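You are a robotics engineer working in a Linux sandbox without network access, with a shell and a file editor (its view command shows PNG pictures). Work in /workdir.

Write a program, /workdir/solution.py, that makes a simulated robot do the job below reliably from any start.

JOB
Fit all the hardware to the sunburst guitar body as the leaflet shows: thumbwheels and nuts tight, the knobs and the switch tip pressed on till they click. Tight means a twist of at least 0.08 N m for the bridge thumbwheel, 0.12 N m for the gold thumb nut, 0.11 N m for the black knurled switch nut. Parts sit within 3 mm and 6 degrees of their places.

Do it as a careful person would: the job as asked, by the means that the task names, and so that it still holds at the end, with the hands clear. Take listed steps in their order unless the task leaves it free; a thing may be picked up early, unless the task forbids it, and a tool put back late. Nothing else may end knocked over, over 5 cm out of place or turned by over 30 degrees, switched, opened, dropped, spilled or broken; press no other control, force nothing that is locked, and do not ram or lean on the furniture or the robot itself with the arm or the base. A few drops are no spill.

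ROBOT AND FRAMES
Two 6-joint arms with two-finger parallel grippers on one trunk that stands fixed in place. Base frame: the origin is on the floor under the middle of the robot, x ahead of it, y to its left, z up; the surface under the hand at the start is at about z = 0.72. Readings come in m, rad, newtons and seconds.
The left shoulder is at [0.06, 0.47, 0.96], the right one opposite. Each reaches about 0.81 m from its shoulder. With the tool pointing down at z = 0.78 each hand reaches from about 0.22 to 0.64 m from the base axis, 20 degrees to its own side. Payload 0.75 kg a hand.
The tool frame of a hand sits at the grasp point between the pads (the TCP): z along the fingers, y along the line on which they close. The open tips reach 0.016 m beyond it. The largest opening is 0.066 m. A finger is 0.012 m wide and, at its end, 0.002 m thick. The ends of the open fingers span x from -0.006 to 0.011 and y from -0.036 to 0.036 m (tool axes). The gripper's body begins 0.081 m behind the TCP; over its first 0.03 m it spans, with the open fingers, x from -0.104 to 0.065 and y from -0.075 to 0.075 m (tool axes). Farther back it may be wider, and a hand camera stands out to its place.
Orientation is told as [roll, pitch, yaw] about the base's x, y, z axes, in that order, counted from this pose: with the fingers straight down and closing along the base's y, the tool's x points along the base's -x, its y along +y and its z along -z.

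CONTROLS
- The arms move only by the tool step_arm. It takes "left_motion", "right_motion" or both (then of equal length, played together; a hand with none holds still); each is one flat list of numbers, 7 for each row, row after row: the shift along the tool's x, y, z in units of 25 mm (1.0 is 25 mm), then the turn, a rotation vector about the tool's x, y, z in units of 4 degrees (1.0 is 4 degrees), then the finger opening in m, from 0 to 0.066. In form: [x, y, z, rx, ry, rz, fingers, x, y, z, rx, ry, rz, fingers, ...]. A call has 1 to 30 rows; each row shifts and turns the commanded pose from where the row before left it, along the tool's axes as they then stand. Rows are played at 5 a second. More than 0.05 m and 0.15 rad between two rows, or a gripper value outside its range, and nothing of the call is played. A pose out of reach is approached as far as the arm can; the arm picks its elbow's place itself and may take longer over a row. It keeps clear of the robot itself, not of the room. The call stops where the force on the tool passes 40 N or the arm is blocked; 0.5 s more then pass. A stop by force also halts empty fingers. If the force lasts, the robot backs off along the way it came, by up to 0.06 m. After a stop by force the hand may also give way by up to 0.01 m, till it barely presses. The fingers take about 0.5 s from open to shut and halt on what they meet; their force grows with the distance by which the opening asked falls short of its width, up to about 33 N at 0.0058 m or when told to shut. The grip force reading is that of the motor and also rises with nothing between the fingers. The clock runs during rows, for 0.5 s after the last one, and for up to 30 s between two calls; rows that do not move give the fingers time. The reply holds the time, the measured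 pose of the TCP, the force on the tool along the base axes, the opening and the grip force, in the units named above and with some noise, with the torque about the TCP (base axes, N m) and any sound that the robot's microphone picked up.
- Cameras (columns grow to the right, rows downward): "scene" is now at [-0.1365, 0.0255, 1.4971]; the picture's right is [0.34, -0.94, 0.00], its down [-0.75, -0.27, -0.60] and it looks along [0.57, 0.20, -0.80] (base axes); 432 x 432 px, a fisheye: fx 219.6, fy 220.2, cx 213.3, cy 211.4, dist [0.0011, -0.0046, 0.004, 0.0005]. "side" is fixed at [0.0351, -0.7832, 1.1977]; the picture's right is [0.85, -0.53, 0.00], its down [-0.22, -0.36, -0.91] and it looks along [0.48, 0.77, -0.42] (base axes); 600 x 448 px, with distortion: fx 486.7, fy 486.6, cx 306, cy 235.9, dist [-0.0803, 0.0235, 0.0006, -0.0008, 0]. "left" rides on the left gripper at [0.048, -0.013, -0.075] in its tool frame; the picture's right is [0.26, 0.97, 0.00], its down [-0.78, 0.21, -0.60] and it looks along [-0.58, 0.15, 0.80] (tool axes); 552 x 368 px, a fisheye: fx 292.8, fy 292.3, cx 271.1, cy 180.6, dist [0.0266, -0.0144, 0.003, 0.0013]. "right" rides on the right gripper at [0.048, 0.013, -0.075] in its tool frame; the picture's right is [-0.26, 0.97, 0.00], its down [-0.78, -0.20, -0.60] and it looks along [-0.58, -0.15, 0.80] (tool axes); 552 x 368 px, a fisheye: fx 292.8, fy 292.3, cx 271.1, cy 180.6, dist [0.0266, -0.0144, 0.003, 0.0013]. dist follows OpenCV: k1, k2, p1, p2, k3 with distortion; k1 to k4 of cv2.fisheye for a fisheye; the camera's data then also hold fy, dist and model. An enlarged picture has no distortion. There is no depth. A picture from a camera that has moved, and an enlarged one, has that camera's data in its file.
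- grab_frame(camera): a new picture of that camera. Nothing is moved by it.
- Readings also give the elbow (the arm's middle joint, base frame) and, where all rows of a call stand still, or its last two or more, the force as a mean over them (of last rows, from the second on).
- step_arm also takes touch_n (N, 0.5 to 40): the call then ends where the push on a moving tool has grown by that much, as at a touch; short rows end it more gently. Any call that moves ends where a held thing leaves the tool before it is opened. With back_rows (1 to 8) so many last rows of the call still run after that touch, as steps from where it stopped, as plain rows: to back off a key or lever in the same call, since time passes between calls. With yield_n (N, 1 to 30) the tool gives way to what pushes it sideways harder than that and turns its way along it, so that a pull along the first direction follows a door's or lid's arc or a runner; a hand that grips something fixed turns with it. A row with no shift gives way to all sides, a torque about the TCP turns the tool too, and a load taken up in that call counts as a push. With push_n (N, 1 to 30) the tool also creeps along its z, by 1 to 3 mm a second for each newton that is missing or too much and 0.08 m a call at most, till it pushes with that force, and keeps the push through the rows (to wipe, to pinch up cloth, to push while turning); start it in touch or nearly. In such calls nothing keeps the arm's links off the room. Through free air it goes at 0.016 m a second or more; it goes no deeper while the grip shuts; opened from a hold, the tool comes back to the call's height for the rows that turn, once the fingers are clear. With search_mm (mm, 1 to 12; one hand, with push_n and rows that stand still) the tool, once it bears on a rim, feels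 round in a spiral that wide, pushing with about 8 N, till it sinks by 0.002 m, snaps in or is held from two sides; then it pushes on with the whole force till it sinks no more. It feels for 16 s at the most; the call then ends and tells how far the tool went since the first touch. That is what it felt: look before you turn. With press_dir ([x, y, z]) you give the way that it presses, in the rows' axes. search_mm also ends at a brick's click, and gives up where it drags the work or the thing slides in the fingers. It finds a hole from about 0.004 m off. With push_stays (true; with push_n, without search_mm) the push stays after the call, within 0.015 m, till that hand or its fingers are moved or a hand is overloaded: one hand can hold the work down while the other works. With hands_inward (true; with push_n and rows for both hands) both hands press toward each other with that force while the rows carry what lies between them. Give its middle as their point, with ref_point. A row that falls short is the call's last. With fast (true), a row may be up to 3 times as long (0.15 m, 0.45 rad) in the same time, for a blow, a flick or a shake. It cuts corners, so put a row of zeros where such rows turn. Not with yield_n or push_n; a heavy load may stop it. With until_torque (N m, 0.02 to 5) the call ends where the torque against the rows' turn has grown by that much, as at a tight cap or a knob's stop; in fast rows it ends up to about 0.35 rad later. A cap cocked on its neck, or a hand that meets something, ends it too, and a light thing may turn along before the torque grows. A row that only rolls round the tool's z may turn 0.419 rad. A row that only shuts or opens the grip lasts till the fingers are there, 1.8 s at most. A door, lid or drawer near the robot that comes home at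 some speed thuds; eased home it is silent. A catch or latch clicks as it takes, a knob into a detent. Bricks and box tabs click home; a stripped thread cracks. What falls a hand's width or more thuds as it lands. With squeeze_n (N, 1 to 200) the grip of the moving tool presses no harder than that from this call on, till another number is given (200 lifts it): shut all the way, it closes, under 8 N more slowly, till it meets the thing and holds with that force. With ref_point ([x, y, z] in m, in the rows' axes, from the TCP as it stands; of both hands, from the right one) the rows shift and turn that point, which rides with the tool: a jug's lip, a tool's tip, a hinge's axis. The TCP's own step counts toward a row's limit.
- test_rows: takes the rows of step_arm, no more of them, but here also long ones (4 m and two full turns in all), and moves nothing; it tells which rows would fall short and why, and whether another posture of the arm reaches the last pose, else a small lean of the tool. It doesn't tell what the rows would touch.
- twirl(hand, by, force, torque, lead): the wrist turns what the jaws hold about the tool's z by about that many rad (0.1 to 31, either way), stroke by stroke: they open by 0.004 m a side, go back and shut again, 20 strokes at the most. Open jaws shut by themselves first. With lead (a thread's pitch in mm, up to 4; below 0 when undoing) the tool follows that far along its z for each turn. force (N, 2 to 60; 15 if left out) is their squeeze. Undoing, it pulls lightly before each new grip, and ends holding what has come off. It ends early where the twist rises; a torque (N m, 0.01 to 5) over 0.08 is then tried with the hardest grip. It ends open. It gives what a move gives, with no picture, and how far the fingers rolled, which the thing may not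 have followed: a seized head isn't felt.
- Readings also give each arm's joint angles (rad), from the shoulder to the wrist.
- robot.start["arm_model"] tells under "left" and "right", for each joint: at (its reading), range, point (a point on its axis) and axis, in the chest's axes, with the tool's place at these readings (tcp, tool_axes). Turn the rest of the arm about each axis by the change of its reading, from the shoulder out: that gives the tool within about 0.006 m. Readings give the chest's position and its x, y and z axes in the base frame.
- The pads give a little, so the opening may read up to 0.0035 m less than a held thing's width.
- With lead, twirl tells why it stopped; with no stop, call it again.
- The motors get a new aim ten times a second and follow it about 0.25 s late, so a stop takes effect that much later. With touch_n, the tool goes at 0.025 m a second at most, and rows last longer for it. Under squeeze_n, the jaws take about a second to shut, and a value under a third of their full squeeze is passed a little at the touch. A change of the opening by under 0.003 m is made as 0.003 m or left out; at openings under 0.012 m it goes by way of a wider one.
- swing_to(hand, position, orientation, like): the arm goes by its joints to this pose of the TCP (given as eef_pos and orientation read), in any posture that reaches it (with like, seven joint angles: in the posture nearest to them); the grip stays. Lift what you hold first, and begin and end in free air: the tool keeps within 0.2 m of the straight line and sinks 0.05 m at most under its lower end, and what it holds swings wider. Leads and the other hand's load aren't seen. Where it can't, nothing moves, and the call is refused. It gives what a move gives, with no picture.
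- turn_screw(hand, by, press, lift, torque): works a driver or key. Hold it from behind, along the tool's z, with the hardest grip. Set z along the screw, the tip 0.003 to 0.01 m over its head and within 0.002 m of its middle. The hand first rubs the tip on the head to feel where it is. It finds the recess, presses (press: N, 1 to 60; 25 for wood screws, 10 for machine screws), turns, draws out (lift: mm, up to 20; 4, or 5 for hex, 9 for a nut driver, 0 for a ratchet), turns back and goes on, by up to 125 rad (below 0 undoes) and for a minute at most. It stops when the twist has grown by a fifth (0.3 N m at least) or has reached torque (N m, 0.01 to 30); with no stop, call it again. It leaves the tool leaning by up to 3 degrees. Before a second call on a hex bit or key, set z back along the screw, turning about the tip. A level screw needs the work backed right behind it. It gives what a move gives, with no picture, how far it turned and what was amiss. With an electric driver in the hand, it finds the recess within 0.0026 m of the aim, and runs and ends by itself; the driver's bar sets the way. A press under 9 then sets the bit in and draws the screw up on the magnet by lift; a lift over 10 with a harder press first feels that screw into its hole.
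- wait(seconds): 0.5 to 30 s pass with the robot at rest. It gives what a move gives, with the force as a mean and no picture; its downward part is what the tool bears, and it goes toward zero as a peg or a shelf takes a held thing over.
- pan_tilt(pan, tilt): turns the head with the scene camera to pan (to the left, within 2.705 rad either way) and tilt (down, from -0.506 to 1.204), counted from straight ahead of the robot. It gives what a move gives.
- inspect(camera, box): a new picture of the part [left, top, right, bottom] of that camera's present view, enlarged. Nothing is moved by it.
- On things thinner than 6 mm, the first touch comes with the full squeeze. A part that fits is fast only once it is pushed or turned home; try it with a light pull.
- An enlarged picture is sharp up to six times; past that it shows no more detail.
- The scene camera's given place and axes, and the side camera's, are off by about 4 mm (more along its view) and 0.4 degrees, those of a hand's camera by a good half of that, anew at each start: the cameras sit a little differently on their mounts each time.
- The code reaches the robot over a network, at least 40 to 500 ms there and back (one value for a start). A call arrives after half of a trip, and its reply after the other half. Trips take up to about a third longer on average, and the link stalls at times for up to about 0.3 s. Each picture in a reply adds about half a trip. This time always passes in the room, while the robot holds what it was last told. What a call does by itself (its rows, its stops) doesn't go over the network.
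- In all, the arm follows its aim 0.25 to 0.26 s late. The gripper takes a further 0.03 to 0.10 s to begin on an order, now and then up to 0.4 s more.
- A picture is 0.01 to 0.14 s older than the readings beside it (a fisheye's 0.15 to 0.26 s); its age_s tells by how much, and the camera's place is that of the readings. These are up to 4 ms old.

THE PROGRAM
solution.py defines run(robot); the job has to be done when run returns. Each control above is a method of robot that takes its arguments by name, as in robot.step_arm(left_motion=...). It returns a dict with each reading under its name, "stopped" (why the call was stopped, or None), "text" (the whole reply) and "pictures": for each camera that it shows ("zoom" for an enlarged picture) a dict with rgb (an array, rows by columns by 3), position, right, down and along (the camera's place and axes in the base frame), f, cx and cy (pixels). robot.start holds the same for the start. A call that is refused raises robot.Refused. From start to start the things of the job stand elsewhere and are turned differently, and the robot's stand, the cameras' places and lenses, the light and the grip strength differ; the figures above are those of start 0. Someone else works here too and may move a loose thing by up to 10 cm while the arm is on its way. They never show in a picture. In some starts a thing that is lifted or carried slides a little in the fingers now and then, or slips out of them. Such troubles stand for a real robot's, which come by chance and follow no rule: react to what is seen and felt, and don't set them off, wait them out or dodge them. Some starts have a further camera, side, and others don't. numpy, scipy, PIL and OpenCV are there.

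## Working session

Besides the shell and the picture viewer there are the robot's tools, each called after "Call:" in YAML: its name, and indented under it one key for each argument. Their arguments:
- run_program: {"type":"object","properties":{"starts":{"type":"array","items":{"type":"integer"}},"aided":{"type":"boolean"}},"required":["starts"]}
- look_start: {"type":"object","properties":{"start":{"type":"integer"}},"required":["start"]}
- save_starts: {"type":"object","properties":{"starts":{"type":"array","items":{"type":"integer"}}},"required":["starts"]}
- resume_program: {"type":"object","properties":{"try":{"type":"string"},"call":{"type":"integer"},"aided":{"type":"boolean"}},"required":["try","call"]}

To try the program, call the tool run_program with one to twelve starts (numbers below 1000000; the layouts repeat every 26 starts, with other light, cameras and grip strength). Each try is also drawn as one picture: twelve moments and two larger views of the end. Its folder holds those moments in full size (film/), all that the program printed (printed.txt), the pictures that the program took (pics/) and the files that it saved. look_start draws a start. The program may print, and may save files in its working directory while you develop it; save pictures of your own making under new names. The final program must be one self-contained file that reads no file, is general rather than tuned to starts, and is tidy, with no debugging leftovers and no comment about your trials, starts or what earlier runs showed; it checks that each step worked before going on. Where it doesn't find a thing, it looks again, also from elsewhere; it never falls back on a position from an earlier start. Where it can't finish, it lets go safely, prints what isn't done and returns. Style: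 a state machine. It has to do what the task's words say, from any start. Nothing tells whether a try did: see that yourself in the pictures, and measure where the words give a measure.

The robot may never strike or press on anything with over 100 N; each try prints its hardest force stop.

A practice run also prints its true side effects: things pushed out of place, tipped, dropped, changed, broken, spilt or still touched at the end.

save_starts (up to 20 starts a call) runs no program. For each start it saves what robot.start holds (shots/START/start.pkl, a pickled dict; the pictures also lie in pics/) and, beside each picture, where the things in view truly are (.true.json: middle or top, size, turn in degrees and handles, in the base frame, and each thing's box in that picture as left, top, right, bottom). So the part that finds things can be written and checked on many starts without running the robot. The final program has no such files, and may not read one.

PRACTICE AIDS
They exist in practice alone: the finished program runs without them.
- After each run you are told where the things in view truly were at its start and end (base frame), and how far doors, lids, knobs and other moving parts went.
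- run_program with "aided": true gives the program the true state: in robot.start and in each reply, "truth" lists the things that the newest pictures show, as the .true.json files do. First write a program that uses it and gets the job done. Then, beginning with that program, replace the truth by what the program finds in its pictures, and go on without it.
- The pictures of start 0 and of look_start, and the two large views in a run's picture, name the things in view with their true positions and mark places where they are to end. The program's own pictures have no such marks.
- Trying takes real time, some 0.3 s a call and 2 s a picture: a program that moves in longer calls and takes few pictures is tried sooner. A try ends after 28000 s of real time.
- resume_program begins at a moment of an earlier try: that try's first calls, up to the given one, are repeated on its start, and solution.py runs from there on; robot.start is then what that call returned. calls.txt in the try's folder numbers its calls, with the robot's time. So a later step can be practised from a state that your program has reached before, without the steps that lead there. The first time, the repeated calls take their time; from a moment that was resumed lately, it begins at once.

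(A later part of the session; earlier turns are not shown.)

```bash
cd /workdir; cat src/j_plan.py src/k_handle.py src/y_debug.py; cat dev/build.py
```

```text
# ---------------------------------------------------------------- planning grasps

REACH, HOVER, STOP_COST, BLOCKED = 0.594, 0.03, 3.0, 20.0
TILTS = np.array([0, 8, 15, 22, 28, 34, 40, 46, 52, -10, -20, -28, -35]) * DEG
SIDE_TILTS = np.array([48, 55, 61, 75, 90, 105, 120, 135, -45, -60, -75, -90, -105, -120, -135]) * DEG
HAND_BODY = Shape()
HAND_BODY.solid(box_core(86, 75, (-18, 0)), 0, -125, -76)
HAND_CORNERS = np.array([(x, y, z) for x in np.linspace(-104, 68, 5) for y in (-75, 0, 75) for z in (-76, -125)]) * MM
HAND_OUTLINE = np.array([(x, side * y, z) for side in (-1, 1) for x, y, z in (
    (-60, 76, -76), (66, 76, -76), (-114, 72, -115), (40, 72, -115), (-55, 0, -190), (55, 0, -190),
    (-39, 39, -190), (39, 39, -190), (0, 55, -190), (3, 36, 16))]) * MM


@functools.lru_cache(maxsize=80)
def finger_points(gap):
    """Points on the fingers, their tips a gap (mm) apart."""
    sections, points = np.array(FINGER)[::-1], []
    for z in (16, 13, 10, 6, 1, -5, -13, -24, -33, -42, -60):
        low, high, inner, outer = (np.interp(z, sections[:, 0], column) for column in sections[:, 1:].T)
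        for y in (inner, outer) if z < 16 else (outer,):
            points += [(x, side * (y + gap / 2), z) for side in (-1, 1)
                       for x in np.linspace(low, high, 4 if z > 0 else 6)]
    return np.array(points) * MM


class Grasp:
    """A way to hold a part: the tool's pose in the part's frame, the width between the fingers, a handicap.

    Only an exact grasp serves to fit the part; a skewed one may turn it by up to its skew as it shuts.
    """

    def __init__(self, tool, width, handicap=0.0, exact=True, skew=0.0):
        self.tool, self.width, self.handicap, self.exact, self.skew = tool, width, handicap, exact, skew


@functools.lru_cache(maxsize=None)
def grasps_of(kind):
    """Grasps from above; for a long part also slantwise, for one that can lie on its side also from the side."""
    grasps, width = [], kind.grip_width
    for tilt in TILTS:
        x = 3.2 + 3.5 * np.clip(tilt / (30 * DEG), -1, 1)
        corner = max((8.2 - x) * math.sin(tilt), (x + 1.8) * math.sin(-tilt))
        tool = hand_pose((0, 0, kind.grip_low + corner * MM), 0, tilt) @ shift(-x * MM, 0, -16 * MM)
        grasps.append(Grasp(tool, width))
        if kind.round:
            continue
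        grasps += [Grasp(shift(along * MM) @ tool, width, abs(along) / 12, abs(along) < 15) for along in (-12, 12, -23)]
        for side in (-1, 1) if tilt > 10 * DEG else ():
            if kind.name == "pickup ring":
                grasps.append(Grasp(pose(rot_z(side * math.pi / 2), (40.1 * MM, 0, 0)) @ tool, 8.4 * MM, 2, False))
                continue
            for skew in (side * 18 * DEG, side * 32 * DEG):
                wider = width / math.cos(skew) + 12 * MM * abs(math.tan(skew))
                grasps.append(Grasp(pose(rot_z(skew)) @ tool, wider, 8 * abs(skew), False, skew))
    for tilt in SIDE_TILTS if len(kind.leans) > 1 else ():
        depth = min(kind.half[0] - 1.5 * MM, 5.5 * MM) - 5 * MM * abs(math.cos(tilt))
        exact = abs(tilt) < 70 * DEG
        height = kind.grip_low + 5 * MM * abs(math.sin(tilt)) if exact else min(kind.height / 2, 8.5 * MM)
        tool = hand_pose((depth * np.sign(tilt), 0, height), 0, tilt) @ shift(-3.2 * MM, 0, -16 * MM)
        grasps.append(Grasp(tool, width, 0.3, exact))
    return grasps


def spins(kind, T):
    """The poses of a part that look alike, and by how much each would slope the fingers' closing line."""
    if not kind.round:
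        return np.array([T, T @ pose(rot_z(math.pi))]), np.zeros(2)
    level = math.atan2(T[2, 1], T[2, 0])
    poses = np.array([T @ pose(rot_z(level + turn * DEG)) for turn in range(0, 360, 15)])
    slopes = abs(poses[:, 2, 1])
    return poses[slopes < 0.28], slopes[slopes < 0.28]


def posture_costs(arm, T):
    """How awkward poses of the tool are for an arm; infinite where they are out of its reach."""
    chain, joints = arm.chain, arm.joints_for(T)
    stretch = np.maximum(chain.stretch(T), chain.stretch(raised(T, HOVER)))
    spare = np.minimum(joints - chain.range[:, 0], chain.range[:, 1] - joints).min(-1)
    tilt = np.arccos(np.clip(-T[..., 2, 2], -1, 1)) / DEG
    cost = (tilt / 25) ** 2 + 0.1 * joints[..., 5] ** 2 + 40 * np.maximum(0, stretch - 0.565)
    return np.where((0.2 < stretch) & (stretch < REACH) & (spare > 0.12) & (joints[..., 4] > 0.3) & (tilt < 64), cost, np.inf)


def meets_robot(arm, T):
    """Whether the robot would refuse a pose of the tool as too near its own body."""
    read = arm.chain.forward(arm.joints_for(T))
    points = carry(read, HAND_OUTLINE)
    return read[0, 3] - arm.chain.hand * read[0, 2] < 0.205 or ((points[:, 0] < 0.18) & (points[:, 2] < 0.88)).any()


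class Room:
    """What a hand has to keep clear of near a point."""

    def __init__(self, world, point, but=None):
        self.world, self.things, points = world, Solids(), [carry(world.body(), world.fittings.edges[::12, :3])]
        if np.linalg.norm(point - world.body()[:3, 3]) < 0.3:
            self.things.add(world.fittings.solids, world.body())
        for part in world.parts:
            T = world.pose_of(part)
            if part is not but:
                points.append(carry(T, part.kind.skin[::12]))
                if np.linalg.norm(T[:3, 3] - point) < 0.07 + part.kind.radius:
                    self.things.add([part.kind.hull], T)
        self.points = np.vstack(points)
        self.bulk = Solids().add(HAND_BODY.solids, np.eye(4))

    def cost(self, arm, T, gap):
        """Nothing where the hand has plenty of room, much where it touches a thing, infinite where it cannot be."""
        fingers, corners = carry(T, finger_points(round(gap / MM))), carry(T, HAND_CORNERS)
        points = np.vstack([fingers, corners])
        heights = points[:, 2] - self.world.support(points, 1)
        x, y, z = carry(inv(self.world.board()), points).T
        if (heights.min() < 0.3 * MM or ((x - 0.25 * z > (BOARD_HALF[0] + 5) * MM) & (abs(y) < 0.31)).any()
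                or T[0, 3] < 0.42 and meets_robot(arm, T)):
            return math.inf
        bulk = min(heights[len(fingers):].min(), self.bulk.distance(carry(inv(T), self.points)).min()) / MM
        room = self.things.distance(fingers).min() / MM
        return (max(0, 5 - room) ** 2 + max(0, 12 - bulk)) / 8 + BLOCKED * (room < 0.3) + 2 * BLOCKED * (bulk < 0)


class Hold:
    """An arm's grasp on a part in one pose: its cost, the fingers' opening round it, and the bearings of a stroke."""

    def __init__(self, cost=math.inf, arm=None, grasp=None, pose=None, gap=None, bearings=None):
        self.cost, self.arm, self.grasp, self.pose, self.gap, self.bearings = cost, arm, grasp, pose, gap, bearings


class Stop:
    """A pose in which a part lies or is to lie, in the frame of the board or the body."""

    def __init__(self, world, part, parent, local, step=None):
        self.world, self.kind, self.parent, self.local, self.step = world, part.kind, parent, local, step
        self.room, self.to_go = Room(world, self.pose()[:3, 3], part), 0.0 if step else math.inf

    def pose(self):
        return self.world.frame(self.parent) @ self.local

    def holds(self, arm, grasps):
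        """The best hold on the part here for each grasp, with its pose in the same frame as this stop's."""
        poses, slopes = spins(self.kind, self.pose())
        costs = posture_costs(arm, poses @ np.array([grasp.tool for grasp in grasps])[:, None])
        holds = []
        for grasp, row in zip(grasps, (2 if self.step else 1) * costs + 8 * slopes):
            if self.step and not grasp.exact or row.min() == math.inf:
                holds.append(Hold())
            else:
                holds.append(self.stroke(arm, grasp) if self.step and self.step.pitch else self.hold(arm, grasp, poses, row))
        return holds

    def hold(self, arm, grasp, poses, costs):
        best = Hold()
        for i in np.argsort(costs):
            for rank, spare in enumerate((6,) if self.step else (12, 7)):
                gap = min(grasp.width + spare * MM, OPEN)
                if costs[i] + 0.8 * rank < best.cost - 0.05 and gap > grasp.width + 5 * MM:
                    cost = costs[i] + 0.8 * rank + self.room.cost(arm, poses[i] @ grasp.tool, gap)
                    if cost < best.cost:
                        best = Hold(cost, arm, grasp, inv(self.world.frame(self.parent)) @ poses[i], gap)
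        return best

    def stroke(self, arm, grasp):
        """The hold at the start of the longest stroke by which a grasp can tighten the part."""
        bearings, gap = np.arange(360, -360, -6) * DEG, grasp.width + 8 * MM
        tools = self.world.body() @ np.array([pose(rot_z(bearing), self.local[:3, 3]) for bearing in bearings[:60]]) @ grasp.tool
        costs = np.tile([cost + (self.room.cost(arm, T, gap) if cost < math.inf else 0)
                         for T, cost in zip(tools, posture_costs(arm, tools))], 2)
        best, run = [], []
        for i, cost in enumerate(costs):
            run = run + [i] if cost < BLOCKED else []
            best = max(best, run, key=len)
        spare = max(0, len(best) - 48) // 2
        best = best[spare:len(best) - spare]
        if len(best) < 5:
            return Hold()
        cost = 1.5 * costs[best].mean() + 0.3 * self.step.turns * 60 / (len(best) - 1)
        return Hold(cost, arm, grasp, pose(rot_z(bearings[best[0]]), self.local[:3, 3]), gap, bearings[best])


def free_places(world, part, parent, points, poses, count):
    """Stops for a part at the first few points, well apart, where one of its poses finds level and empty ground."""
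    kind, frame, stops, used = part.kind, world.frame(parent), [], []
    taken = Solids().add(world.fittings.solids, world.body())
    for other in world.parts:
        if other is not part:
            taken.add([other.kind.hull], world.pose_of(other))
    hole = carry(world.body(), np.r_[JACK_HOLE, 0] * MM)
    footprint = outline(box_core(*(kind.half - kind.half[1]) / MM), kind.radius / MM if kind.round else kind.half[1] / MM, 6)
    footprint = np.c_[np.vstack([footprint[:, :2], (0, 0)]), np.ones(len(footprint) + 1)] * MM
    for point in points:
        if len(used) < count and all(np.linalg.norm(point - other) > 0.03 for other in used):
            before = len(stops)
            for turn, leaning in poses:
                spots = carry(frame @ pose(rot_z(turn), point), footprint)
                middle = spots[-1] + (spots - spots[-1]) * (1.0 if kind.round else 0.7)
                level = min(world.support(middle + step).min() for step in ball(np.zeros(3), 8 * MM)) > frame[2, 3] - MM
                if level and taken.distance(spots).min() > 13 * MM and np.linalg.norm(spots - hole, axis=1).min() > 15 * MM:
                    stops.append(Stop(world, part, parent, resting(kind, point, turn, leaning)))
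            used += [point] * (len(stops) > before)
    return stops


class Route:
    """The ways of bringing a part to its place: straight, or by setting it down for another hand or grasp."""

    def __init__(self, world, arms, part, step):
        self.world, self.arms, self.part, self.grasps = world, arms, part, grasps_of(part.kind)
        self.goal = Stop(world, part, "body", step.place(step.release), step)
        self.stops, self.table = [self.goal], {}

    def onward(self, arm, but=None):
        """For each grasp, the cost from holding the part in it to having it fitted."""
        for stop in self.stops:
            if (arm, stop) not in self.table:
                self.table[arm, stop] = np.array([hold.cost for hold in stop.holds(arm, self.grasps)])
        costs = [self.table[arm, stop] + stop.to_go for stop in self.stops if stop is not but]
        return np.min(costs, 0) + [grasp.handicap for grasp in self.grasps]

    def add_stops(self):
        """Adds places on the body that both arms reach, and places on the board in front of the nearer arm."""
        world, kind, T = self.world, self.part.kind, self.world.pose_of(self.part)
        away = lambda parent, grid, arm: np.linalg.norm((carry(world.frame(parent), grid) - arm.chain.shoulder)[:, :2], axis=1)
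        upright = [(turn * DEG, 0.0) for turn in ((0,) if kind.round else (0, 30, -30, 90))]
        grid = np.mgrid[-150:151:10, -200:201:10, 0:1].reshape(3, -1).T * MM
        grid = grid[depth_in_body(grid[:, :2] / MM) > 22]
        grid = grid[np.argsort(np.max([away("body", grid, arm) for arm in self.arms], 0))]
        self.stops += free_places(world, self.part, "body", grid, upright, 4)
        arm = min(self.arms, key=lambda arm: abs(arm.chain.shoulder[1] - T[1, 3]))
        grid = np.mgrid[-150:151:12, 270:431:12, 0:1].reshape(3, -1).T * (MM, math.copysign(MM, arm.chain.shoulder[1]), 0)
        grid = grid[np.argsort(abs(away("board", grid, arm) - 0.4) + 0.5 * abs(abs(grid[:, 1]) - 0.35))]
        lying = [(turn * DEG, kind.leans[1]) for turn in range(0, 360, 60) if lean(T) > 0.8 and len(kind.leans) > 1]
        self.stops += free_places(world, self.part, "board", grid, upright + lying, 2)
        for stop in self.stops[1:] * 3:
            stop.to_go = STOP_COST + min((self.onward(arm, stop) + self.table[arm, stop]).min() for arm in self.arms)

    def first_hold(self):
        """The hold by which to pick the part up, or None."""
        start = Stop(self.world, self.part, self.part.parent, self.part.local)
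        holds = [hold for arm in self.arms for hold in start.holds(arm, self.grasps)]
        total = lambda: np.concatenate([self.onward(arm) for arm in self.arms]) + [hold.cost for hold in holds]
        if total().min() > STOP_COST + 2 and len(self.stops) == 1:
            self.add_stops()
        self.cost = total().min()  #D
        return holds[total().argmin()] if total().min() < math.inf else None

    def next_stop(self, arm, grasp, set_down=False):
        """Where an arm that has the part in a grasp should take it, and the hold there; None if there is nowhere."""
        if len(self.stops) == 1 and (set_down or self.goal.holds(arm, [grasp])[0].cost > BLOCKED):
            self.add_stops()
        ways = [(stop, stop.holds(arm, [grasp])[0]) for stop in self.stops[set_down:]]
        ways = [(stop, hold) for stop, hold in ways if hold.cost < math.inf]
        return min(ways, key=lambda way: way[1].cost + min(way[0].to_go, 1e3), default=None)


# ---------------------------------------------------------------- handling

HELD = (spread(0.08, 0.15), spread(np.array([1.5, 0.4, 1.5]), np.array([1.5, 5, 1.5])),
        spread(np.array([4, 0.6, 4]), np.array([3, 14, 3])))


def travel(arm, goal, opening=None):
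    """Goes to a pose by way of a height at which the hand and its load clear everything."""
    here, high = arm.aimed(), arm.world.body()[2, 3] + 0.075
    d = apart(here, goal)
    if np.linalg.norm(d[:2]) > 0.02 or np.linalg.norm(d[3:]) > 0.25:
        up, over = (raised(T, max(0.0, high - T[2, 3])) for T in (here, goal))
        path = arm.line(up) if up[2, 3] > here[2, 3] + 2 * MM else []
        arm.play(path + arm.sweep(raised(over, 8 * MM), up), opening)
    return arm.go(goal, 0.02, opening=opening, rest=1)


def look(arm, points=None, jumps=(), least=110):
    """Takes a picture, enlarged round the points if there are any, and updates the world from it."""
    world = arm.world
    eye = arm.tool() @ world.lens(arm.side)
    box = None if points is None else zoom_box(world, arm.side, eye, points, least, 1.25)
    return world.take_in(arm.picture(box), jumps)


def corners(world, part):
    return carry(world.pose_of(part), part.kind.corners)


def aligned(kind, T, like):
    """The pose T of a part, spun about its axis as near to another pose as its symmetry allows."""
    turn = heading(inv(T) @ like)
    return T @ pose(rot_z(turn if kind.round else math.pi * round(turn / math.pi)))


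def pick(move, part):
    """Finds a part close up, closes the fingers on it and lifts it; tells whether it is held."""
    arm, kind, world = move.arm, part.kind, move.arm.world
    goal = lambda: aligned(kind, world.pose_of(part), move.start) @ move.grasp
    travel(arm, raised(goal(), HOVER), move.gap)
    look(arm)
    world.track(part, at_rest(3, 4) if lean(move.start) < 10 * DEG else spread(2, 5))
    if not look(arm, np.vstack([corners(world, part), ball(world.pose_of(part)[:3, 3], 0.018)]), RESTING):
        return False
    for height in (8 * MM, 0):
        arm.go(raised(goal(), height), 0.008, rest=1)
        look(arm, corners(world, part), RESTING)
        trace("grasp error", apart(raised(goal(), height), arm.tool()) * 1e3)  #D
    arm.grip(0.0)
    part.local = aligned(kind, part.local, inv(world.frame(part.parent)) @ move.start)
    world.track(part, spread(np.array([0.8, 0.4, 0.8]), np.array([1.2, 2.0, 1.2])), arm.side)
    part.local[1, 3] = 0.0
    arm.go(raised(arm.tool(), HOVER), 0.012, rest=1)
    held = look(arm, corners(world, part), HELD)
    trace("held", held, arm.gap, apart(inv(move.grasp), part.local) * 1e3)  #D
    return held


def holding(part, T):
    """The tool's pose that puts the held part at T."""
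    return T @ inv(part.local)


def set_down(move, part):
    """Sets a held part down on the body and lets go."""
    arm, world = move.arm, move.arm.world
    place = inv(world.body()) @ move.end
    goal = lambda height: holding(part, raised(world.body() @ place, height))
    travel(arm, goal(HOVER))
    look(arm)
    arm.go(goal(7 * MM), 0.01, rest=1)
    look(arm, None, HELD)
    arm.go(goal(0), 0.004, rest=1, touching=True)
    arm.grip(part.kind.grip_width + 8 * MM)
    world.track(part, at_rest(1.5, 3), "body")
    part.local = pose(rot_z(heading(part.local)), (*part.local[:2, 3], 0))
    arm.go(raised(arm.tool(), HOVER), 0.012, rest=1)
    return look(arm, corners(world, part), RESTING)


def wiggle(arm, goal, radius, rows):
    """Joint angles that circle ever wider round a pose of the tool, and come back to it."""
    turns = np.arange(1, rows) * 1.3
    return [arm.joints_for(shift(*(radius * min(1.0, 0.35 + turn / 9) * np.array([math.cos(turn), math.sin(turn)])))
                           @ goal) for turn in turns] + [arm.joints_for(goal)]


def stroke_range(arm, room, T, grasp, gap):
    """The longest run of bearings, falling as a thread tightens, at which an arm can hold a part at T."""
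    bearings = np.arange(360, -360, -6) * DEG
    poses = [pose(rot_z(bearing), T[:3, 3]) @ grasp for bearing in bearings[:60]]
    fine = [posture_cost(arm, P) < math.inf and room.cost(P, gap) < math.inf for P in poses] * 2
    best, run = [], []
    for bearing, ok in zip(bearings, fine):
        run = run + [bearing] if ok else []
        best = max(best, run, key=len)
    spare = max(0, len(best) - 48) // 2
    return np.array(best[spare:len(best) - spare])
import pickle, time, os
np.set_printoptions(precision=1, suppress=True, linewidth=220)
_log = [None]
def _fmt(v):
    if isinstance(v, (float, np.floating)): return "%.3g" % v if abs(v) < 100 else "%.0f" % v
    if isinstance(v, (list, tuple)): return "(" + " ".join(_fmt(u) for u in v) + ")"
    return str(v)
def trace(*a):
    if _log[0] is None: _log[0] = open("log.txt", "a", buffering=1)
    print(*[_fmt(v) for v in a], file=_log[0])
_KNOWN = ("clock", "left_", "right_", "chest", "head pan")
def extra(reply):
    return " | ".join(l for l in reply["text"].split("\n") if l.strip() and not l.startswith(_KNOWN) and "joints allow" not in l and not l.startswith(("stops so far", "stopped")))
_count = [0]
def keep_picture(view, world, tag=""):
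    _count[0] += 1; view.number = _count[0]
    trace("picture", view.number, view.camera, float(view.focus[0]), tag)
    os.makedirs("v", exist_ok=True)
    d = {k: v for k, v in view.__dict__.items() if k not in ("smooth", "maps", "rgb")}
    d["png"] = cv2.imencode(".png", view.rgb, [cv2.IMWRITE_PNG_COMPRESSION, 1])[1]
    d["all_joints"] = dict(world.joints); d["tracked"] = world.parts.index(world.tracked) if world.tracked in world.parts else None
    parts = [{k: (v.name if k == "kind" else v) for k, v in p.__dict__.items() if k != "find"} for p in world.parts]
    pickle.dump((d, world.x, world.cov, world.mount, None, parts, tag), open("v/%04d.pkl" % view.number, "wb"))
def overlay(sights, x, scale=1):
    im = np.ascontiguousarray(sights[0].view.rgb.copy())
    im = (255 * (im / 255.) ** .75).astype(np.uint8)
    if scale != 1: im = cv2.resize(im, None, fx=scale, fy=scale, interpolation=cv2.INTER_CUBIC)
    for s in sights:
        uv = s.edges(s.place(x))[1]
        for u in (uv + .5) * scale - .5: cv2.circle(im, tuple(int(round(c * 8)) for c in u), 6, (0, 255, 0), -1, cv2.LINE_AA, 3)
    return im
def show(sights, x, tag=""):
    if not sights: return
    im = overlay(sights, x); n = getattr(sights[0].view, "number", 0)
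    cv2.putText(im, "%d %s %s" % (n, tag, " ".join("%.2f" % s.match for s in sights)), (3, 14), 0, .5, (0, 255, 255), 1)
    os.makedirs("o", exist_ok=True); cv2.imwrite("o/%04d_%s.jpg" % (n, tag.replace(" ", "_")), im[..., ::-1], [cv2.IMWRITE_JPEG_QUALITY, 88])
def note_update(world, sights, doubt, x):
    s = sights[0]; a, b = s.place(world.x), s.place(x); c = inv(a)[:3, :3]
    p = getattr(s, "pivot", a[:3, 3]); moved = carry(b @ inv(a), p) - p
    names = {id(world.body_shape): "body", id(world.board_shape): "board", id(world.fittings): "fit"}
    trace("  update", getattr(s.view, "number", 0), "doubt", doubt, " ".join("%s %.2f/%d" % (names.get(id(t.shape), "part"), t.match, t.length) for t in sights), "by", c @ moved * 1e3, rotvec(inv(a) @ b) / DEG)
def experiment():
    return int(os.getcwd().rsplit("start", 1)[1])
def note_play(arm, reply, n, touching, options):
    trace(arm.side[0].upper(), "t", reply["clock"], "rows", n, "touch" if touching else "miss", apart(arm.aimed(), arm.tool()) * 1e3, "F", arm.force, "Mz %.2f" % arm.moment[2], "gap", arm.gap * 1e3, (reply["stopped"] or "")[:150], options or "", extra(reply))
"""build.py [extra.py] | --final"""
import sys,glob,re
def source(final=False,extra=None):
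    files=sorted(glob.glob('/workdir/src/*.py'))
    if final: files=[f for f in files if 'y_debug' not in f]
    s=''.join(open(f).read() for f in files)
    if final: s=''.join(l for l in s.splitlines(True) if not l.rstrip().endswith('#D'))
    if extra: s+='\n\n'+open(extra).read()
    return s
if __name__=='__main__':
    a=sys.argv[1:]; s=source('--final' in a,next((x for x in a if x.endswith('.py')),None))
    compile(s,'solution.py','exec'); open('/workdir/solution.py','w').write(s); print(len(s.splitlines()),'lines')
```

```bash
cd /workdir; ls dev runs; cat dev/exp.py | head -150; echo ------; cat /tmp/x.py | head -200
```

```text
dev:
ba0.py
base0.py
build.py
cam.py
det.py
dete.py
exp.py
exp2.py
hits.py
kfit.py
kin.py
lag.py
lib.py
mk.sh
mont.py
mstat.py
shapefit.py
sub.py
v0.py

runs:
002_start1
003_start0
004_start0
005_start0
007_start0
008_start0
008_start1
008_start10
008_start2
009_start0
010_start0
011_start0
011_start10
012_start1
012_start10
013_start1
013_start10
014_start111
014_start33
014_start59
014_start7
014_start85
015_start11
015_start35
016_start10
016_start59
016_start7
017_start0
017_start1
017_start10
017_start12
017_start13
017_start2
017_start3
017_start4
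017_start6
017_start7
017_start8
017_start9
NAMES={'cream twin-coil pickup':'cream pickup','black twin-coil pickup':'black pickup','narrow copper coil':'copper coil','white coil cover':'coil cover','six-saddle bridge':'bridge','gold tailpiece':'tailpiece','cream switch washer':'washer','barrel jack':'jack','bridge thumbwheel':'thumbwheel','gold thumb nut':'thumb nut','amber speed knob':'amber knob','pickup ring':'pickup ring'}
def setup(robot,sides=SIDES):
    world=World(robot.start); arms={s:Arm(robot,world,s) for s in SIDES}; head=Head(robot,world)
    for a in arms.values(): a.play(a.sweep(park_pose(a)))
    world.take_in(head.turn_to(world.body()[:3,3]))
    c=world.board()[:3,3]; world.take_in(head.picture(c+np.array([(i*.2,j*.25,0) for i in (-1,1) for j in (-1,1)])))
    for s in sides:
        a=arms[s]; calibrate(a); travel(a,park_pose(a))
    W=np.array([t['centre'] for t in robot.start['truth'] if 'washer' in t['name']][0]); B=np.r_[W[:2]+(.088,.2756),.729]
    for t in robot.start['truth']:
        k=KINDS[NAMES[t['name']]]; p=np.array(t['centre'])-B; p[2]=round((t['foot_top_z'][0]-.729)*1000)/1000
        world.parts.append(Part(k,'board',pose(rot_z((t['yaw']+90)*DEG),p)))
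    lay=experiment()%26
    for name,p in {1:(('black knob',(.337,-.307)),('switch nut',(.511,-.207))),10:(('black knob',(.358,-.296)),('switch nut',(.33,-.236)))}.get(lay,()):
        world.parts.append(Part(KINDS[name],'board',pose(None,(*(p-B[:2]),0))))
    return world,arms
def get(world,name):
    return min((p for p in world.parts if p.kind.name==name and not p.fitted),key=lambda p:abs(p.local[2,3])*10+abs(p.local[0,3]))
def bring(world,arms,part,place,only=None,turn=0):
    """returns move with part held"""
    for _ in range(3):
        goal=world.body()@place
        move,final=next_move(world,list(arms.values()),part,goal)
        if move and final and only and move.arm.side!=only:
            for pl in rest_places(world,part,list(arms.values())):
                m=moves(world,move.arm,part,world.pose_of(part),pl)
                if m: move,final=m[0],False; break
        if only and part.parent=='body': move,final=moves(world,arms[only],part,world.pose_of(part),goal)[0],True
        if final and turn:
            room=Room(world,goal[:3,3],part); M=moves(world,move.arm,part,world.pose_of(part),goal)
            move=min(M,key=lambda m:m.cost+80/(1+len(stroke_range(m.arm,room,goal,m.grasp,part.kind.grip_width+8*MM))))
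        trace('PLAN',part.kind.name,move.arm.side,final,move.cost,'tilt',math.acos(-move.grasp[2,2])/DEG,'end',(inv(world.body())@move.end)[:3,3]*1e3)
        if not pick(move,part): print('pick failed',part.kind.name); return None
        if final: return move
        set_down(move,part); travel(move.arm,park_pose(move.arm))
def status(world,part,place,tag):
    T=inv(place)@inv(world.body())@world.pose_of(part); trace('STATUS',tag,'xyz',T[:3,3]*1e3,'axis',T[:2,2]/DEG,'yaw',wrap(heading(T),math.pi)/DEG); return T[2,3]
------
def viewpoint2(arm, point, distance, turn=0.0):
    best=None
    for tilt in (-17,-5,8,20,32):
        for b in range(-90,91,30):
            T = hand_pose(point, arm.bearing(point) + b*DEG, tilt*DEG)
            T[:3, 3] -= T[:3, :3] @ (arm.world.mount[arm.side][:3, 3] + distance * unit(np.array([-0.36, 0, 1])))
            if arm.chain.stretch(T)>.575 or arm.chain.stretch(T)<.3 or T[0,3]-.2*T[0,2]<.24 or T[0,3]<.24: continue
            c=((tilt+17)/20)**2+((b-turn)/90)**2
            if best is None or c<best[0]: best=c,T
    return best[1] if best else viewpoint(arm,point,distance,0,35*DEG)
def run(robot):
    n=experiment()
    world=World(robot.start); arms={s:Arm(robot,world,s) for s in SIDES}; head=Head(robot,world)
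    for a in arms.values(): a.play(a.sweep(park_pose(a)))
    world.take_in(head.turn_to(world.body()[:3,3]))
    c=world.board()[:3,3]; world.take_in(head.picture(c+np.array([(i*.2,j*.25,0) for i in (-1,1) for j in (-1,1)])))
    for s,own in (('left',1),('right',-1)):
        a=arms[s]; calibrate(a)
        for x in (.11,-.02,-.15):
            p=carry(world.board(),np.array([x,own*.36,0]))
            a.play(a.sweep(viewpoint2(a,p,.34)),rest=1)
            world.take_in(a.picture())
            v=a.picture(zoom_box(world,s,a.tool()@world.lens(s),[p],220)); trace('TAG',v.number,'tile',p*1e3); world.take_in(v)
        if n in (2,7) :
            a.play(a.sweep(hand_pose((.42,own*.35,.9),0)),rest=1); rng=np.random.default_rng(n+own); out=[]
            for k in range(120):
                y=own*rng.uniform(.1,.6); z=rng.choice([.735,.75,.78,.85]); b=rng.uniform(-math.pi,math.pi)*.85; t=rng.choice([0,0,15,30,-15,-30])*DEG; gap=float(rng.choice([.02,.05]))
                A=hand_pose((.38,y,z),b,t); B=shift(-.28)@A; cmd=a.chain.forward(a.aim+a.lag); rows=[]
                for P in (A,B):
                    st=inv(cmd)@P; cmd=P; rows+=[*(st[:3,3]/.025),*(rotvec(st)/(4*DEG)),gap]
                try: r=robot.test_rows(**{s+'_motion':[float(q) for q in rows]})['text']
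                except robot.Refused as e: r='REFUSED '+str(e)
                out.append((s,y,z,b,t,gap,r))
            pickle.dump(out,open(s+'.pkl','wb'))
        travel(a,park_pose(a))
    for own in (1,-1):
        p=carry(world.board(),np.array([-.03,own*.36,0])); world.take_in(head.turn_to(p))
        v=head.picture(p+np.array([(i*.19,j*.13,0) for i in (-1,1) for j in (-1,1)])); trace('TAG',v.number,'head',p*1e3); world.take_in(v)
```

```bash
cd /workdir; cat dev/exp2.py; echo -----; cat dev/det.py; echo ----; cat dev/lib.py; cat dev/sub.py
```

```text
def insert(move,part,xy,entry,final):
    arm,world=move.arm,move.arm.world; place=inv(world.body())@move.end; place[2,3]=0
    goal=lambda z: holding(part,raised(world.body()@place,z*MM))
    pts=lambda: np.vstack([corners(world,part),ball(carry(world.body(),np.array([*xy,0])*MM),.02)])
    see=lambda tag: (look(arm,pts(),HELD),status(world,part,place,tag))[1]/MM
    travel(arm,goal(entry+20)); look(arm); see('hover')
    arm.go(goal(entry+7),.006,rest=1); see('near')
    for k in range(6):
        arm.go(goal(entry+2.2),.003,rest=1); see('ready')
        arm.go(goal(entry-2.2),.0015,rest=1,touching=True); z=see('peck')
        if z<entry-1.2: break
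        arm.play(wiggle(arm,goal(entry-2.2),1.6*MM,12),rest=1,touching=True); z=see('wiggle')
        if z<entry-1.2 or part.kind.name=='thumb nut': break
    if final<entry-3:
        arm.go(goal((z+final)/2),.003,rest=1,touching=True); see('half')
        arm.go(goal(final),.003,rest=1,touching=True); see('down')
    return place,pts
def leave(arm,part,place,pts):
    world=arm.world; arm.grip(part.kind.grip_width+7*MM)
    world.track(part,spread(np.array([.5,.5,2]),1),'body')
    arm.go(raised(arm.tool(),HOVER),.012,rest=1); look(arm); look(arm,pts(),(spread(.1,.1),spread(np.array([1,1,5]),3),spread(5,10))); status(world,part,place,'left'); part.fitted=True
def screw(move,part,place,pts,B,n,over=3):
    arm,world=move.arm,move.arm.world; grasp=move.grasp; total=0; gap=part.kind.grip_width+8*MM
    upright=-grasp[2,2]>.98; per=3 if upright else 1; stops=0
    z=(inv(world.body())@world.pose_of(part))[2,3]
    def at(b,dz=0): return pose(rot_z(b),carry(world.body(),np.r_[place[:2,3],z+dz]))@grasp
    seq=lambda B:np.r_[B[per:-1:per],B[-1]]
    for i in range(n):
        if i:
            arm.go(at(B[0]),.003); arm.grip(0.)
        else: grasp=inv(part.local)
        stop=arm.play([arm.joints_for(at(b,-(1.5 if i==0 else .3)*MM)) for b in seq(B)],touching=True,fast=upright,**({'until_torque':.2} if stops<2 else {}))
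        done=wrap(B[0]-heading(arm.tool()@inv(grasp))-3)+3; total+=done; stops+=bool(stop); grasp=move.grasp
        arm.grip(gap); Bk=B[B>B[0]-done+.02][::-1]
        if i==0: world.track(part,spread(.1,.1),'body'); part.local=raised(place,z)
        arm.play([arm.joints_for(at(b,.5*MM)) for b in seq(np.r_[Bk[:1],Bk,B[0]])],rest=1,fast=upright)
        part.local=raised(place,z); world.track(part,spread(np.array([.15,.15,1.2]),.3))
        ok=look(arm,pts(),(spread(.01,.01),spread(np.array([.3,.3,3]),1))); z=part.local[2,3]
        trace('STROKE',i,'turned %.0f total %.2f'%(done/DEG,total/2/math.pi),'ok',ok,'xyz %.2f %.2f %.2f'%tuple((part.local[:3,3]-place[:3,3])*1e3),'stop',bool(stop))
        stops+=stops>=2
        if stops>=2+over: break
-----
exec(open('/workdir/dev/lib.py').read())
exec(open('/workdir/dev/exp.py').read().split('def setup')[0])
import json,time,collections
from multiprocessing import Pool
def truth(run):
    T={}
    for f in glob.glob('/workdir/shots/%s/pics/*true.json'%run.split('start')[1]):
        for t in json.load(open(f))['things']: T[tuple(t['centre'])]=t
    return list(T.values())
def one(run):
    t0=time.time(); tiles=[]; w=World(START); ims=[]
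    for n,p in tags(run)['tile']:
        x=load_view(run,n+1)[1].x; v,w=load_view(run,n,w); w.x=x; w.parts=[]; w.balance_colours(v); tiles.append(Tile(w,v))
    take_stock(w,tiles,list(KINDS.values())); t1=time.time()-t0; dd=doubtful(w); take_stock(w,tiles,dd,True); dt=time.time()-t0
    T=truth(run); W=np.array([t['centre'] for t in T if 'washer' in t['name']][0]); B=np.r_[W[:2]+(.088,.2756),.729]; msg=[]
    for t in T:
        k=NAMES[t['name']]; c=[(np.linalg.norm((e:=(carry(f.local,f.kind.middle)+B-t['centre'])*1e3)[:2]),e,f) for f in w.parts if f.kind.name==k]
        d,e,f=min(c,key=lambda a:a[0]) if c else (99,0,None)
        if d>5.5 or abs(e[2])>3 or abs(lean(f.local)/DEG-t['tilt'])>10: msg.append('%s %s %s/%s q%s;'%(k,np.round(e) if f else '-',f and round(lean(f.local)/DEG),t['tilt'],f and round(f.find.quality,2)))
    good=[(p.kind.name,p.find.quality,p.find.views) for p in w.parts]; bad=[]
    for f in w.finds:
        if not any(p.kind is f.kind and f.overlaps(Solids().add([p.kind.hull],p.find.pose)) for p in w.parts):
            bad.append((f.kind.name,f.quality,not any(f.overlaps(Solids().add([p.kind.hull],p.find.pose)) for p in w.parts)))
    for p in w.parts:
        f=p.find
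        if f.kind.name in ('switch tip',) or lean(f.pose)>.2 or f.quality<.6:
            s=f.sights[int(np.argmax(f.fits))]; v=s.view; S=s.place(f.x); c=carry(S,f.kind.middle); u=v.project(c); k=65/(max(.022,f.kind.radius*1.2)/c[2]*v.focus[0]); M=np.array([[k,0,65-k*u[0]],[0,k,65-k*u[1]]]); im=cv2.warpAffine(v.rgb,M,(130,130),flags=cv2.INTER_CUBIC)
            for u in s.edges(S)[1][::2]: cv2.circle(im,tuple(int(c) for c in M@np.r_[u,1]),0,(0,255,0),-1)
            cv2.putText(im,'%s %.2f %d %.1f'%(run[9:],f.quality,lean(f.pose)/DEG,f.views),(2,10),0,.4,(255,255,255)); cv2.putText(im,f.kind.name,(2,125),0,.4,(255,255,255)); ims.append(im)
    print(run,len(w.parts),'%.0f %.0f s'%(t1,dt),len(dd),len(w.finds),*msg,flush=True); return good,bad,ims,[(p.kind.name,p.local) for p in w.parts]
if __name__=='__main__':
    np.set_printoptions(precision=2)
    runs=sorted(r for r in os.listdir('runs') if r.startswith(sys.argv[1])); R=Pool(2).map(one,runs,1)
    good=sum((r[0] for r in R),[]); bad=sum((r[1] for r in R),[])
    for k in KINDS: print(k.ljust(13),'good',np.percentile([g[1] for g in good if g[0]==k],[0,20,50]),'bad any %.2f free %.2f'%(max([b[1] for b in bad if b[0]==k]+[0]),max([b[1] for b in bad if b[0]==k and b[2]]+[0])))
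    sheet(sum((r[2] for r in R),[]),cols=12); pickle.dump({run:r[3] for run,r in zip(runs,R)},open('/tmp/sel.pkl','wb'))
----
import sys,os; sys.path.insert(0,'/workdir/dev')
os.environ['OPENBLAS_NUM_THREADS']='1'
import build
open('/tmp/sol_dev.py','w').write(build.source()); exec(compile(build.source(),'/tmp/sol_dev.py','exec'))
import glob
from PIL import Image
_log[0]=sys.stdout
START=pickle.load(open('/workdir/shots/0/start.pkl','rb'))
def sheet(ims,out='/tmp/m1.png',cols=3,w=None):
    if w: ims=[cv2.resize(i,(w,i.shape[0]*w//i.shape[1]),interpolation=cv2.INTER_AREA) for i in ims]
    H=max(i.shape[0] for i in ims); W=max(i.shape[1] for i in ims); M=np.zeros((H*((len(ims)+cols-1)//cols),W*cols,3),np.uint8)
    for k,i in enumerate(ims): M[k//cols*H:k//cols*H+i.shape[0],k%cols*W:k%cols*W+i.shape[1]]=i
    Image.fromarray(M).save(out)
def load_view(run,n,world=None):
    d,x,cov,mount,balance,parts,tag=pickle.load(open(f'/workdir/runs/{run}/v/{n:04d}.pkl','rb'))
    w=world or World(START); w.x,w.cov,w.mount=x,cov,mount
    v=View.__new__(View); v.__dict__.update(d); v.rgb=cv2.imdecode(d['png'],1); del v.png; v.maps={}; v.tag=tag
    v.smooth=cv2.GaussianBlur(v.rgb.astype(np.float32),(0,0),.8)
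    if 'Part' in globals():
        w.parts=[]
        for p in parts:
            q=Part.__new__(Part); q.__dict__.update(p); q.kind=KINDS[p['kind']]; w.parts.append(q)
        w.joints=d.get('all_joints',{}); w.tracked=w.parts[d['tracked']] if d.get('tracked') is not None else None
    return v,w
def tags(run):
    out={}
    for l in open(f'/workdir/runs/{run}/log.txt'):
        if l.startswith('TAG'):
            a=l.replace('[',' ').replace(']',' ').split(); out.setdefault(a[2],[]).append((int(a[1]),np.array(a[3:6],float)*MM))
    return out
def crop(v,w,p,r,size=330,gamma=.75):
    c=carry(inv(w.eye(v)),p); u=v.project(c); k=size/2/(r/c[2]*v.focus[0]); M=np.array([[k,0,size/2-k*u[0]],[0,k,size/2-k*u[1]]])
    return (255*(cv2.warpAffine(v.rgb,M,(size,size),flags=cv2.INTER_CUBIC)/255.)**gamma).astype(np.uint8),M
def sub(f,a,b,n=1):
    f='/workdir/'+f if not f.startswith('/') else f
    s=open(f).read(); assert a in s,(f,a); assert n==0 or s.count(a)==n,(f,a,s.count(a)); open(f,'w').write(s.replace(a,b))
```

```bash
cd /workdir; ls runs/016_start10 runs/016_start59; grep -v "^  update\|^picture" runs/016_start59/log.txt | cut -c1-230 | tail -75
```

```text
runs/016_start10:
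calls.txt
film
film.png
log.txt
o
pics
printed.txt
solution.py
v

runs/016_start59:
calls.txt
film
film.png
log.txt
o
pics
printed.txt
solution.py
v
L t 129 rows 6 miss [-1.5 -0.2 -2.8  7.3  4.8 -0.9] F [-3.2  6.9  0.9] Mz 0.08 gap 15.1   
STATUS near xyz [ 1.6 -0.6  3.7] axis [-0.2  0.2] yaw 0.0214
L t 131 rows 2 miss [  1.6  -3.    1.8 -12.8  -9.7  -2.1] F [-1.1  2.8  1.3] Mz 0.08 gap 15.1   
STATUS ready xyz [-2.1  3.7  4.1] axis [ 0.6 -0.9] yaw -0.12
L t 134 rows 8 touch [ 1.  -1.2  3.2 -9.2 -8.4 -0.4] F [ 2.3 -2.6  4.9] Mz -0.03 gap 15.1   
STATUS peck xyz [-1.2  1.6  0.9] axis [ 0.4 -0.7] yaw 0.00944
L t 138 rows 13 touch [-1.4  1.4  0.7 -2.6 -0.5  6.5] F [-3.4  7.1 -0.3] Mz 0.00 gap 15.1   
STATUS wiggle xyz [ 1.3 -1.2 -1.4] axis [ 0.1 -0.4] yaw 0.371
L t 140 rows 5 touch [-0.9  0.1  0.2  0.8  2.5  2.1] F [-4.9  9.4  1. ] Mz -0.03 gap 15.1   
STATUS half xyz [ 1.2 -0.6 -7.2] axis [-0.   0.1] yaw 0.163
L t 143 rows 6 touch [-1.3  0.4  1.8  3.6  2.4  1.7] F [-3.2  3.7  1.2] Mz 0.06 gap 15.1   
STATUS down xyz [  1.4  -0.5 -11.8] axis [-0.1  0.1] yaw 0.0636
L t 145 rows 2 touch [-1.5  0.7  0.4  3.6  2.5  1.9] F [-4.6  7.4  1.4] Mz -0.05 gap 23   
L t 147 rows 6 miss [-0.9  0.6 -2.2 -3.6  1.8 -1.2] F [ 3.6 -7.1 -2.9] Mz -0.05 gap 23   
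STATUS left xyz [  1.    1.2 -11.9] axis [ 0.2 -0.4] yaw -0.17
L t 155 rows 32 miss [ -1.6   0.4  -0.1 -23.3  -8.2  -1.9] F [4.5 1.5 0. ] Mz -0.01 gap 23   
L t 156 rows 32 miss [ -1.1   1.    0.3 -24.8  -7.7   1.8] F [5.  2.  0.6] Mz -0.02 gap 23   
L t 157 rows 2 miss [-1.8 -0.5  0.8 -0.8  7.5 -4.3] F [3.2 1.9 1.4] Mz 0.02 gap 23   
PLAN pickup ring left True 0.95 tilt 8 end [-0.  46.1  0.5]
L t 161 rows 13 miss [ 0.5  3.6 -3.8 10.1  5.   1.5] F [0.6 0.4 1.9] Mz 0.03 gap 59   
L t 163 rows 7 miss [ 0.5 -0.1  1.5  3.9  2.   0.1] F [-0.2 -0.7  2. ] Mz 0.05 gap 59   
L t 166 rows 6 miss [ 1.   0.3 -1.   1.6  3.6  6. ] F [ 0.4 -0.3  2.1] Mz 0.06 gap 59   
grasp error [ 0.7  0.6 -1.1  1.8  4.2  6.4]
L t 168 rows 2 miss [ 0.9 -0.  -1.  -2.5 -8.1 -1.8] F [ 0.8 -0.7  2.7] Mz 0.05 gap 59   
grasp error [ 0.9  0.  -1.1 -2.7 -8.2 -1.3]
L t 170 rows 2 touch [-0.   0.5 -0.7  0.2 -2.7  2.5] F [0.9 0.2 4.9] Mz 0.05 gap 45.4   
L t 172 rows 6 miss [-2.2  0.1 -2.9  1.5  9.9 -0.5] F [ 2.1 -0.7 -4. ] Mz -0.08 gap 45.4   
held True 0.0454 [-0.1 -0.1 -1.4 -7.9  1.3  0.3]
L t 177 rows 19 miss [  1.7   0.8  -3.8  15.  -13.    3.8] F [-3.8  5.5  0.3] Mz 0.03 gap 45.4   
L t 178 rows 3 miss [ 1.6 -0.7  1.6  5.8  0.4 -5.2] F [-1.  -0.9  1.8] Mz 0.05 gap 45.4   
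STATUS hover xyz [ 1.2 -1.  33.7] axis [ 0.1 -0.3] yaw -0.409
L t 182 rows 6 miss [-1.5  1.2 -0.1 -0.5  3.7  3.1] F [0.5 0.1 1.2] Mz 0.00 gap 45.4   
STATUS near xyz [-1.3  1.2 19.2] axis [0.2 0.1] yaw 0.164
L t 184 rows 3 miss [ 0.6 -0.5 -0.2 -8.1 -3.4  0.5] F [ 1.7 -2.2  1.2] Mz 0.03 gap 45.4   
STATUS ready xyz [ 0.6 -0.8 14.6] axis [-0.2  0.5] yaw 0.0345
L t 186 rows 6 touch [ 0.6  0.3 -0.  -4.2 -1.3  0.3] F [-6.5  7.8  0.9] Mz -0.02 gap 45.4   
STATUS peck xyz [ 0.5  0.4 10.3] axis [-0.1  0.2] yaw 0.0296
L t 189 rows 5 touch [ 0.1  0.6  0.9 -0.6  2.9 -1. ] F [-1.1  0.2  2.6] Mz 0.01 gap 45.4   
STATUS half xyz [0.1 0.6 6.5] axis [0.1 0.1] yaw -0.0874
L t 191 rows 5 touch [-0.5  0.5  2.  -3.4  0.2 -3.2] F [-0.4 -1.4  2.7] Mz 0.03 gap 45.4   
STATUS down xyz [-0.5  0.5  2.6] axis [0.1 0.1] yaw -0.154
L t 193 rows 2 touch [-0.7  1.2 -0.2 -1.4  1.4  2.2] F [-5.   5.2  3.2] Mz 0.03 gap 53.6   
L t 195 rows 6 miss [-0.2  1.3 -3.3  2.   4.9 -2. ] F [ 1.9 -2.3 -3.1] Mz -0.05 gap 53.3   
STATUS left xyz [-0.7  1.1  1. ] axis [ 0.3 -0. ] yaw 0.0952
L t 203 rows 30 miss [ -3.3   0.4  -4.  -28.4 -12.4   1.1] F [4.8 2.9 0.6] Mz -0.01 gap 53.3   
L t 204 rows 2 miss [ -0.3  -0.3  -1.2 -12.1   7.    1.6] F [-1.1  0.4  2.1] Mz -0.02 gap 53.3   
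PLAN coil cover left True 2.4 tilt 20 end [0.  0.  0.5]
L t 210 rows 23 miss [ 1.2  7.5 -3.7 27.  -3.8  5.8] F [ 0.2 -1.8  3. ] Mz 0.10 gap 33.5   
L t 212 rows 7 miss [-0.9  0.5  6.6  5.3  1.3 -2.2] F [ 0.8 -0.3  2.8] Mz 0.08 gap 33.5   left hand out of reach, approached as far as the arm can: row 6 (row 6: the arm would meet the robot's body; short by 0.004 m and 0.0 rad)
L t 214 rows 7 miss [ 0.9  2.1 28.   6.9 -0.3 -5.8] F [ 0.  -1.6  2.5] Mz 0.10 gap 33.5   left hand out of reach, approached as far as the arm can: row 1 (row 1: the arm would meet the robot's body; short by 0.004 m and 0.0 rad)
grasp error [ 0.9  2.  28.   7.8 -0.8 -5.7]
L t 216 rows 8 miss [ 0.8  2.  35.9  7.8 -0.8 -5.6] F [ 0.5 -1.1  2.2] Mz 0.08 gap 33.5   left hand out of reach, approached as far as the arm can: row 1 (row 1: the arm would meet the robot's body; short by 0.003 m and 0.0 rad)
grasp error [ 0.8  2.1 35.9  8.3 -0.9 -5.7]
L t 218 rows 2 touch [ 0.4 -0.1 -0.1 -2.7 -3.4  3.2] F [ 0.2 -1.3  2. ] Mz 0.08 gap 0   
L t 220 rows 6 miss [-2.1  2.7 -2.7  3.7  5.9 -6.7] F [-0.5 -0.5 -3.3] Mz -0.09 gap 0   
held True 0 [-25.2   2.6  54.8 -27.5 -95.4 -14.4]
L t 225 rows 19 miss [ 1.6  2.8 -8.7 12.4  9.1  8.5] F [-5.4  8.5 -1. ] Mz -0.08 gap 0   
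L t 226 rows 2 miss [-0.2 -0.1 -0.1  3.2  0.3  0. ] F [  5.8 -13.4  -1.2] Mz 0.07 gap 0   
STATUS hover xyz [ 0.6 -1.1 31.4] axis [-0.1  0.4] yaw -0.0876
L t 230 rows 6 miss [-0.2  0.1  2.2  4.  -4.9  0.5] F [-0.7  0.5  2.4] Mz 0.08 gap 0   
STATUS near xyz [-0.1 -0.8 21. ] axis [0.2 0.3] yaw 0.0604
L t 232 rows 6 miss [ 0.7  0.6  0.6 -2.9  1.3  1. ] F [ 0.  -1.4  2.3] Mz 0.08 gap 0   
STATUS ready xyz [-0.8 -0.4 15.3] axis [-0.1 -0.2] yaw 0.0702
L t 235 rows 7 touch [-0.4  1.2 -1.6 -3.2  5.3  1. ] F [-3.3  6.5  0.7] Mz -0.05 gap 0   
STATUS peck xyz [ 1.1 -1.   8.3] axis [-0.3 -0.2] yaw 0.0537
L t 238 rows 5 touch [ 0.5  0.5 -1.2 -3.3  1.9 -2.6] F [-0.9  1.2  2.1] Mz 0.02 gap 0   
STATUS half xyz [-0.6 -0.3  3.4] axis [-0.1 -0.2] yaw -0.125
L t 240 rows 3 touch [ 0.5  0.8 -2.  -1.   2.4 -4.5] F [ 0.7 -0.1  1.2] Mz 0.04 gap 0   
STATUS down xyz [-0.2 -0.7 -1.5] axis [-0.1 -0.1] yaw -0.254
L t 242 rows 2 touch [ 0.4  0.8 -2.5 -1.   2.4 -4.4] F [-2.3  4.2  1.6] Mz 0.04 gap 28.1   
L t 244 rows 6 miss [-0.   0.3 -2.2 -1.4  1.9 -5.4] F [ 0.6  0.2 -2.2] Mz -0.09 gap 28.1   
STATUS left xyz [-0.2 -0.6 -2. ] axis [-0.1 -0.1] yaw -0.253
L t 252 rows 31 miss [ -4.1   0.1  -7.3 -31.9  -5.8   3.3] F [4.1 2.4 0. ] Mz -0.01 gap 28.1   
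L t 254 rows 31 miss [ -3.5   0.9  -7.6 -34.9  -7.9   0.2] F [4.4 3.1 1.5] Mz 0.00 gap 28.1   
L t 255 rows 2 miss [ 0.5 -0.8 -0.7 -0.1  5.2  3.8] F [-0.2  0.5  2.6] Mz 0.01 gap 28.1   
```

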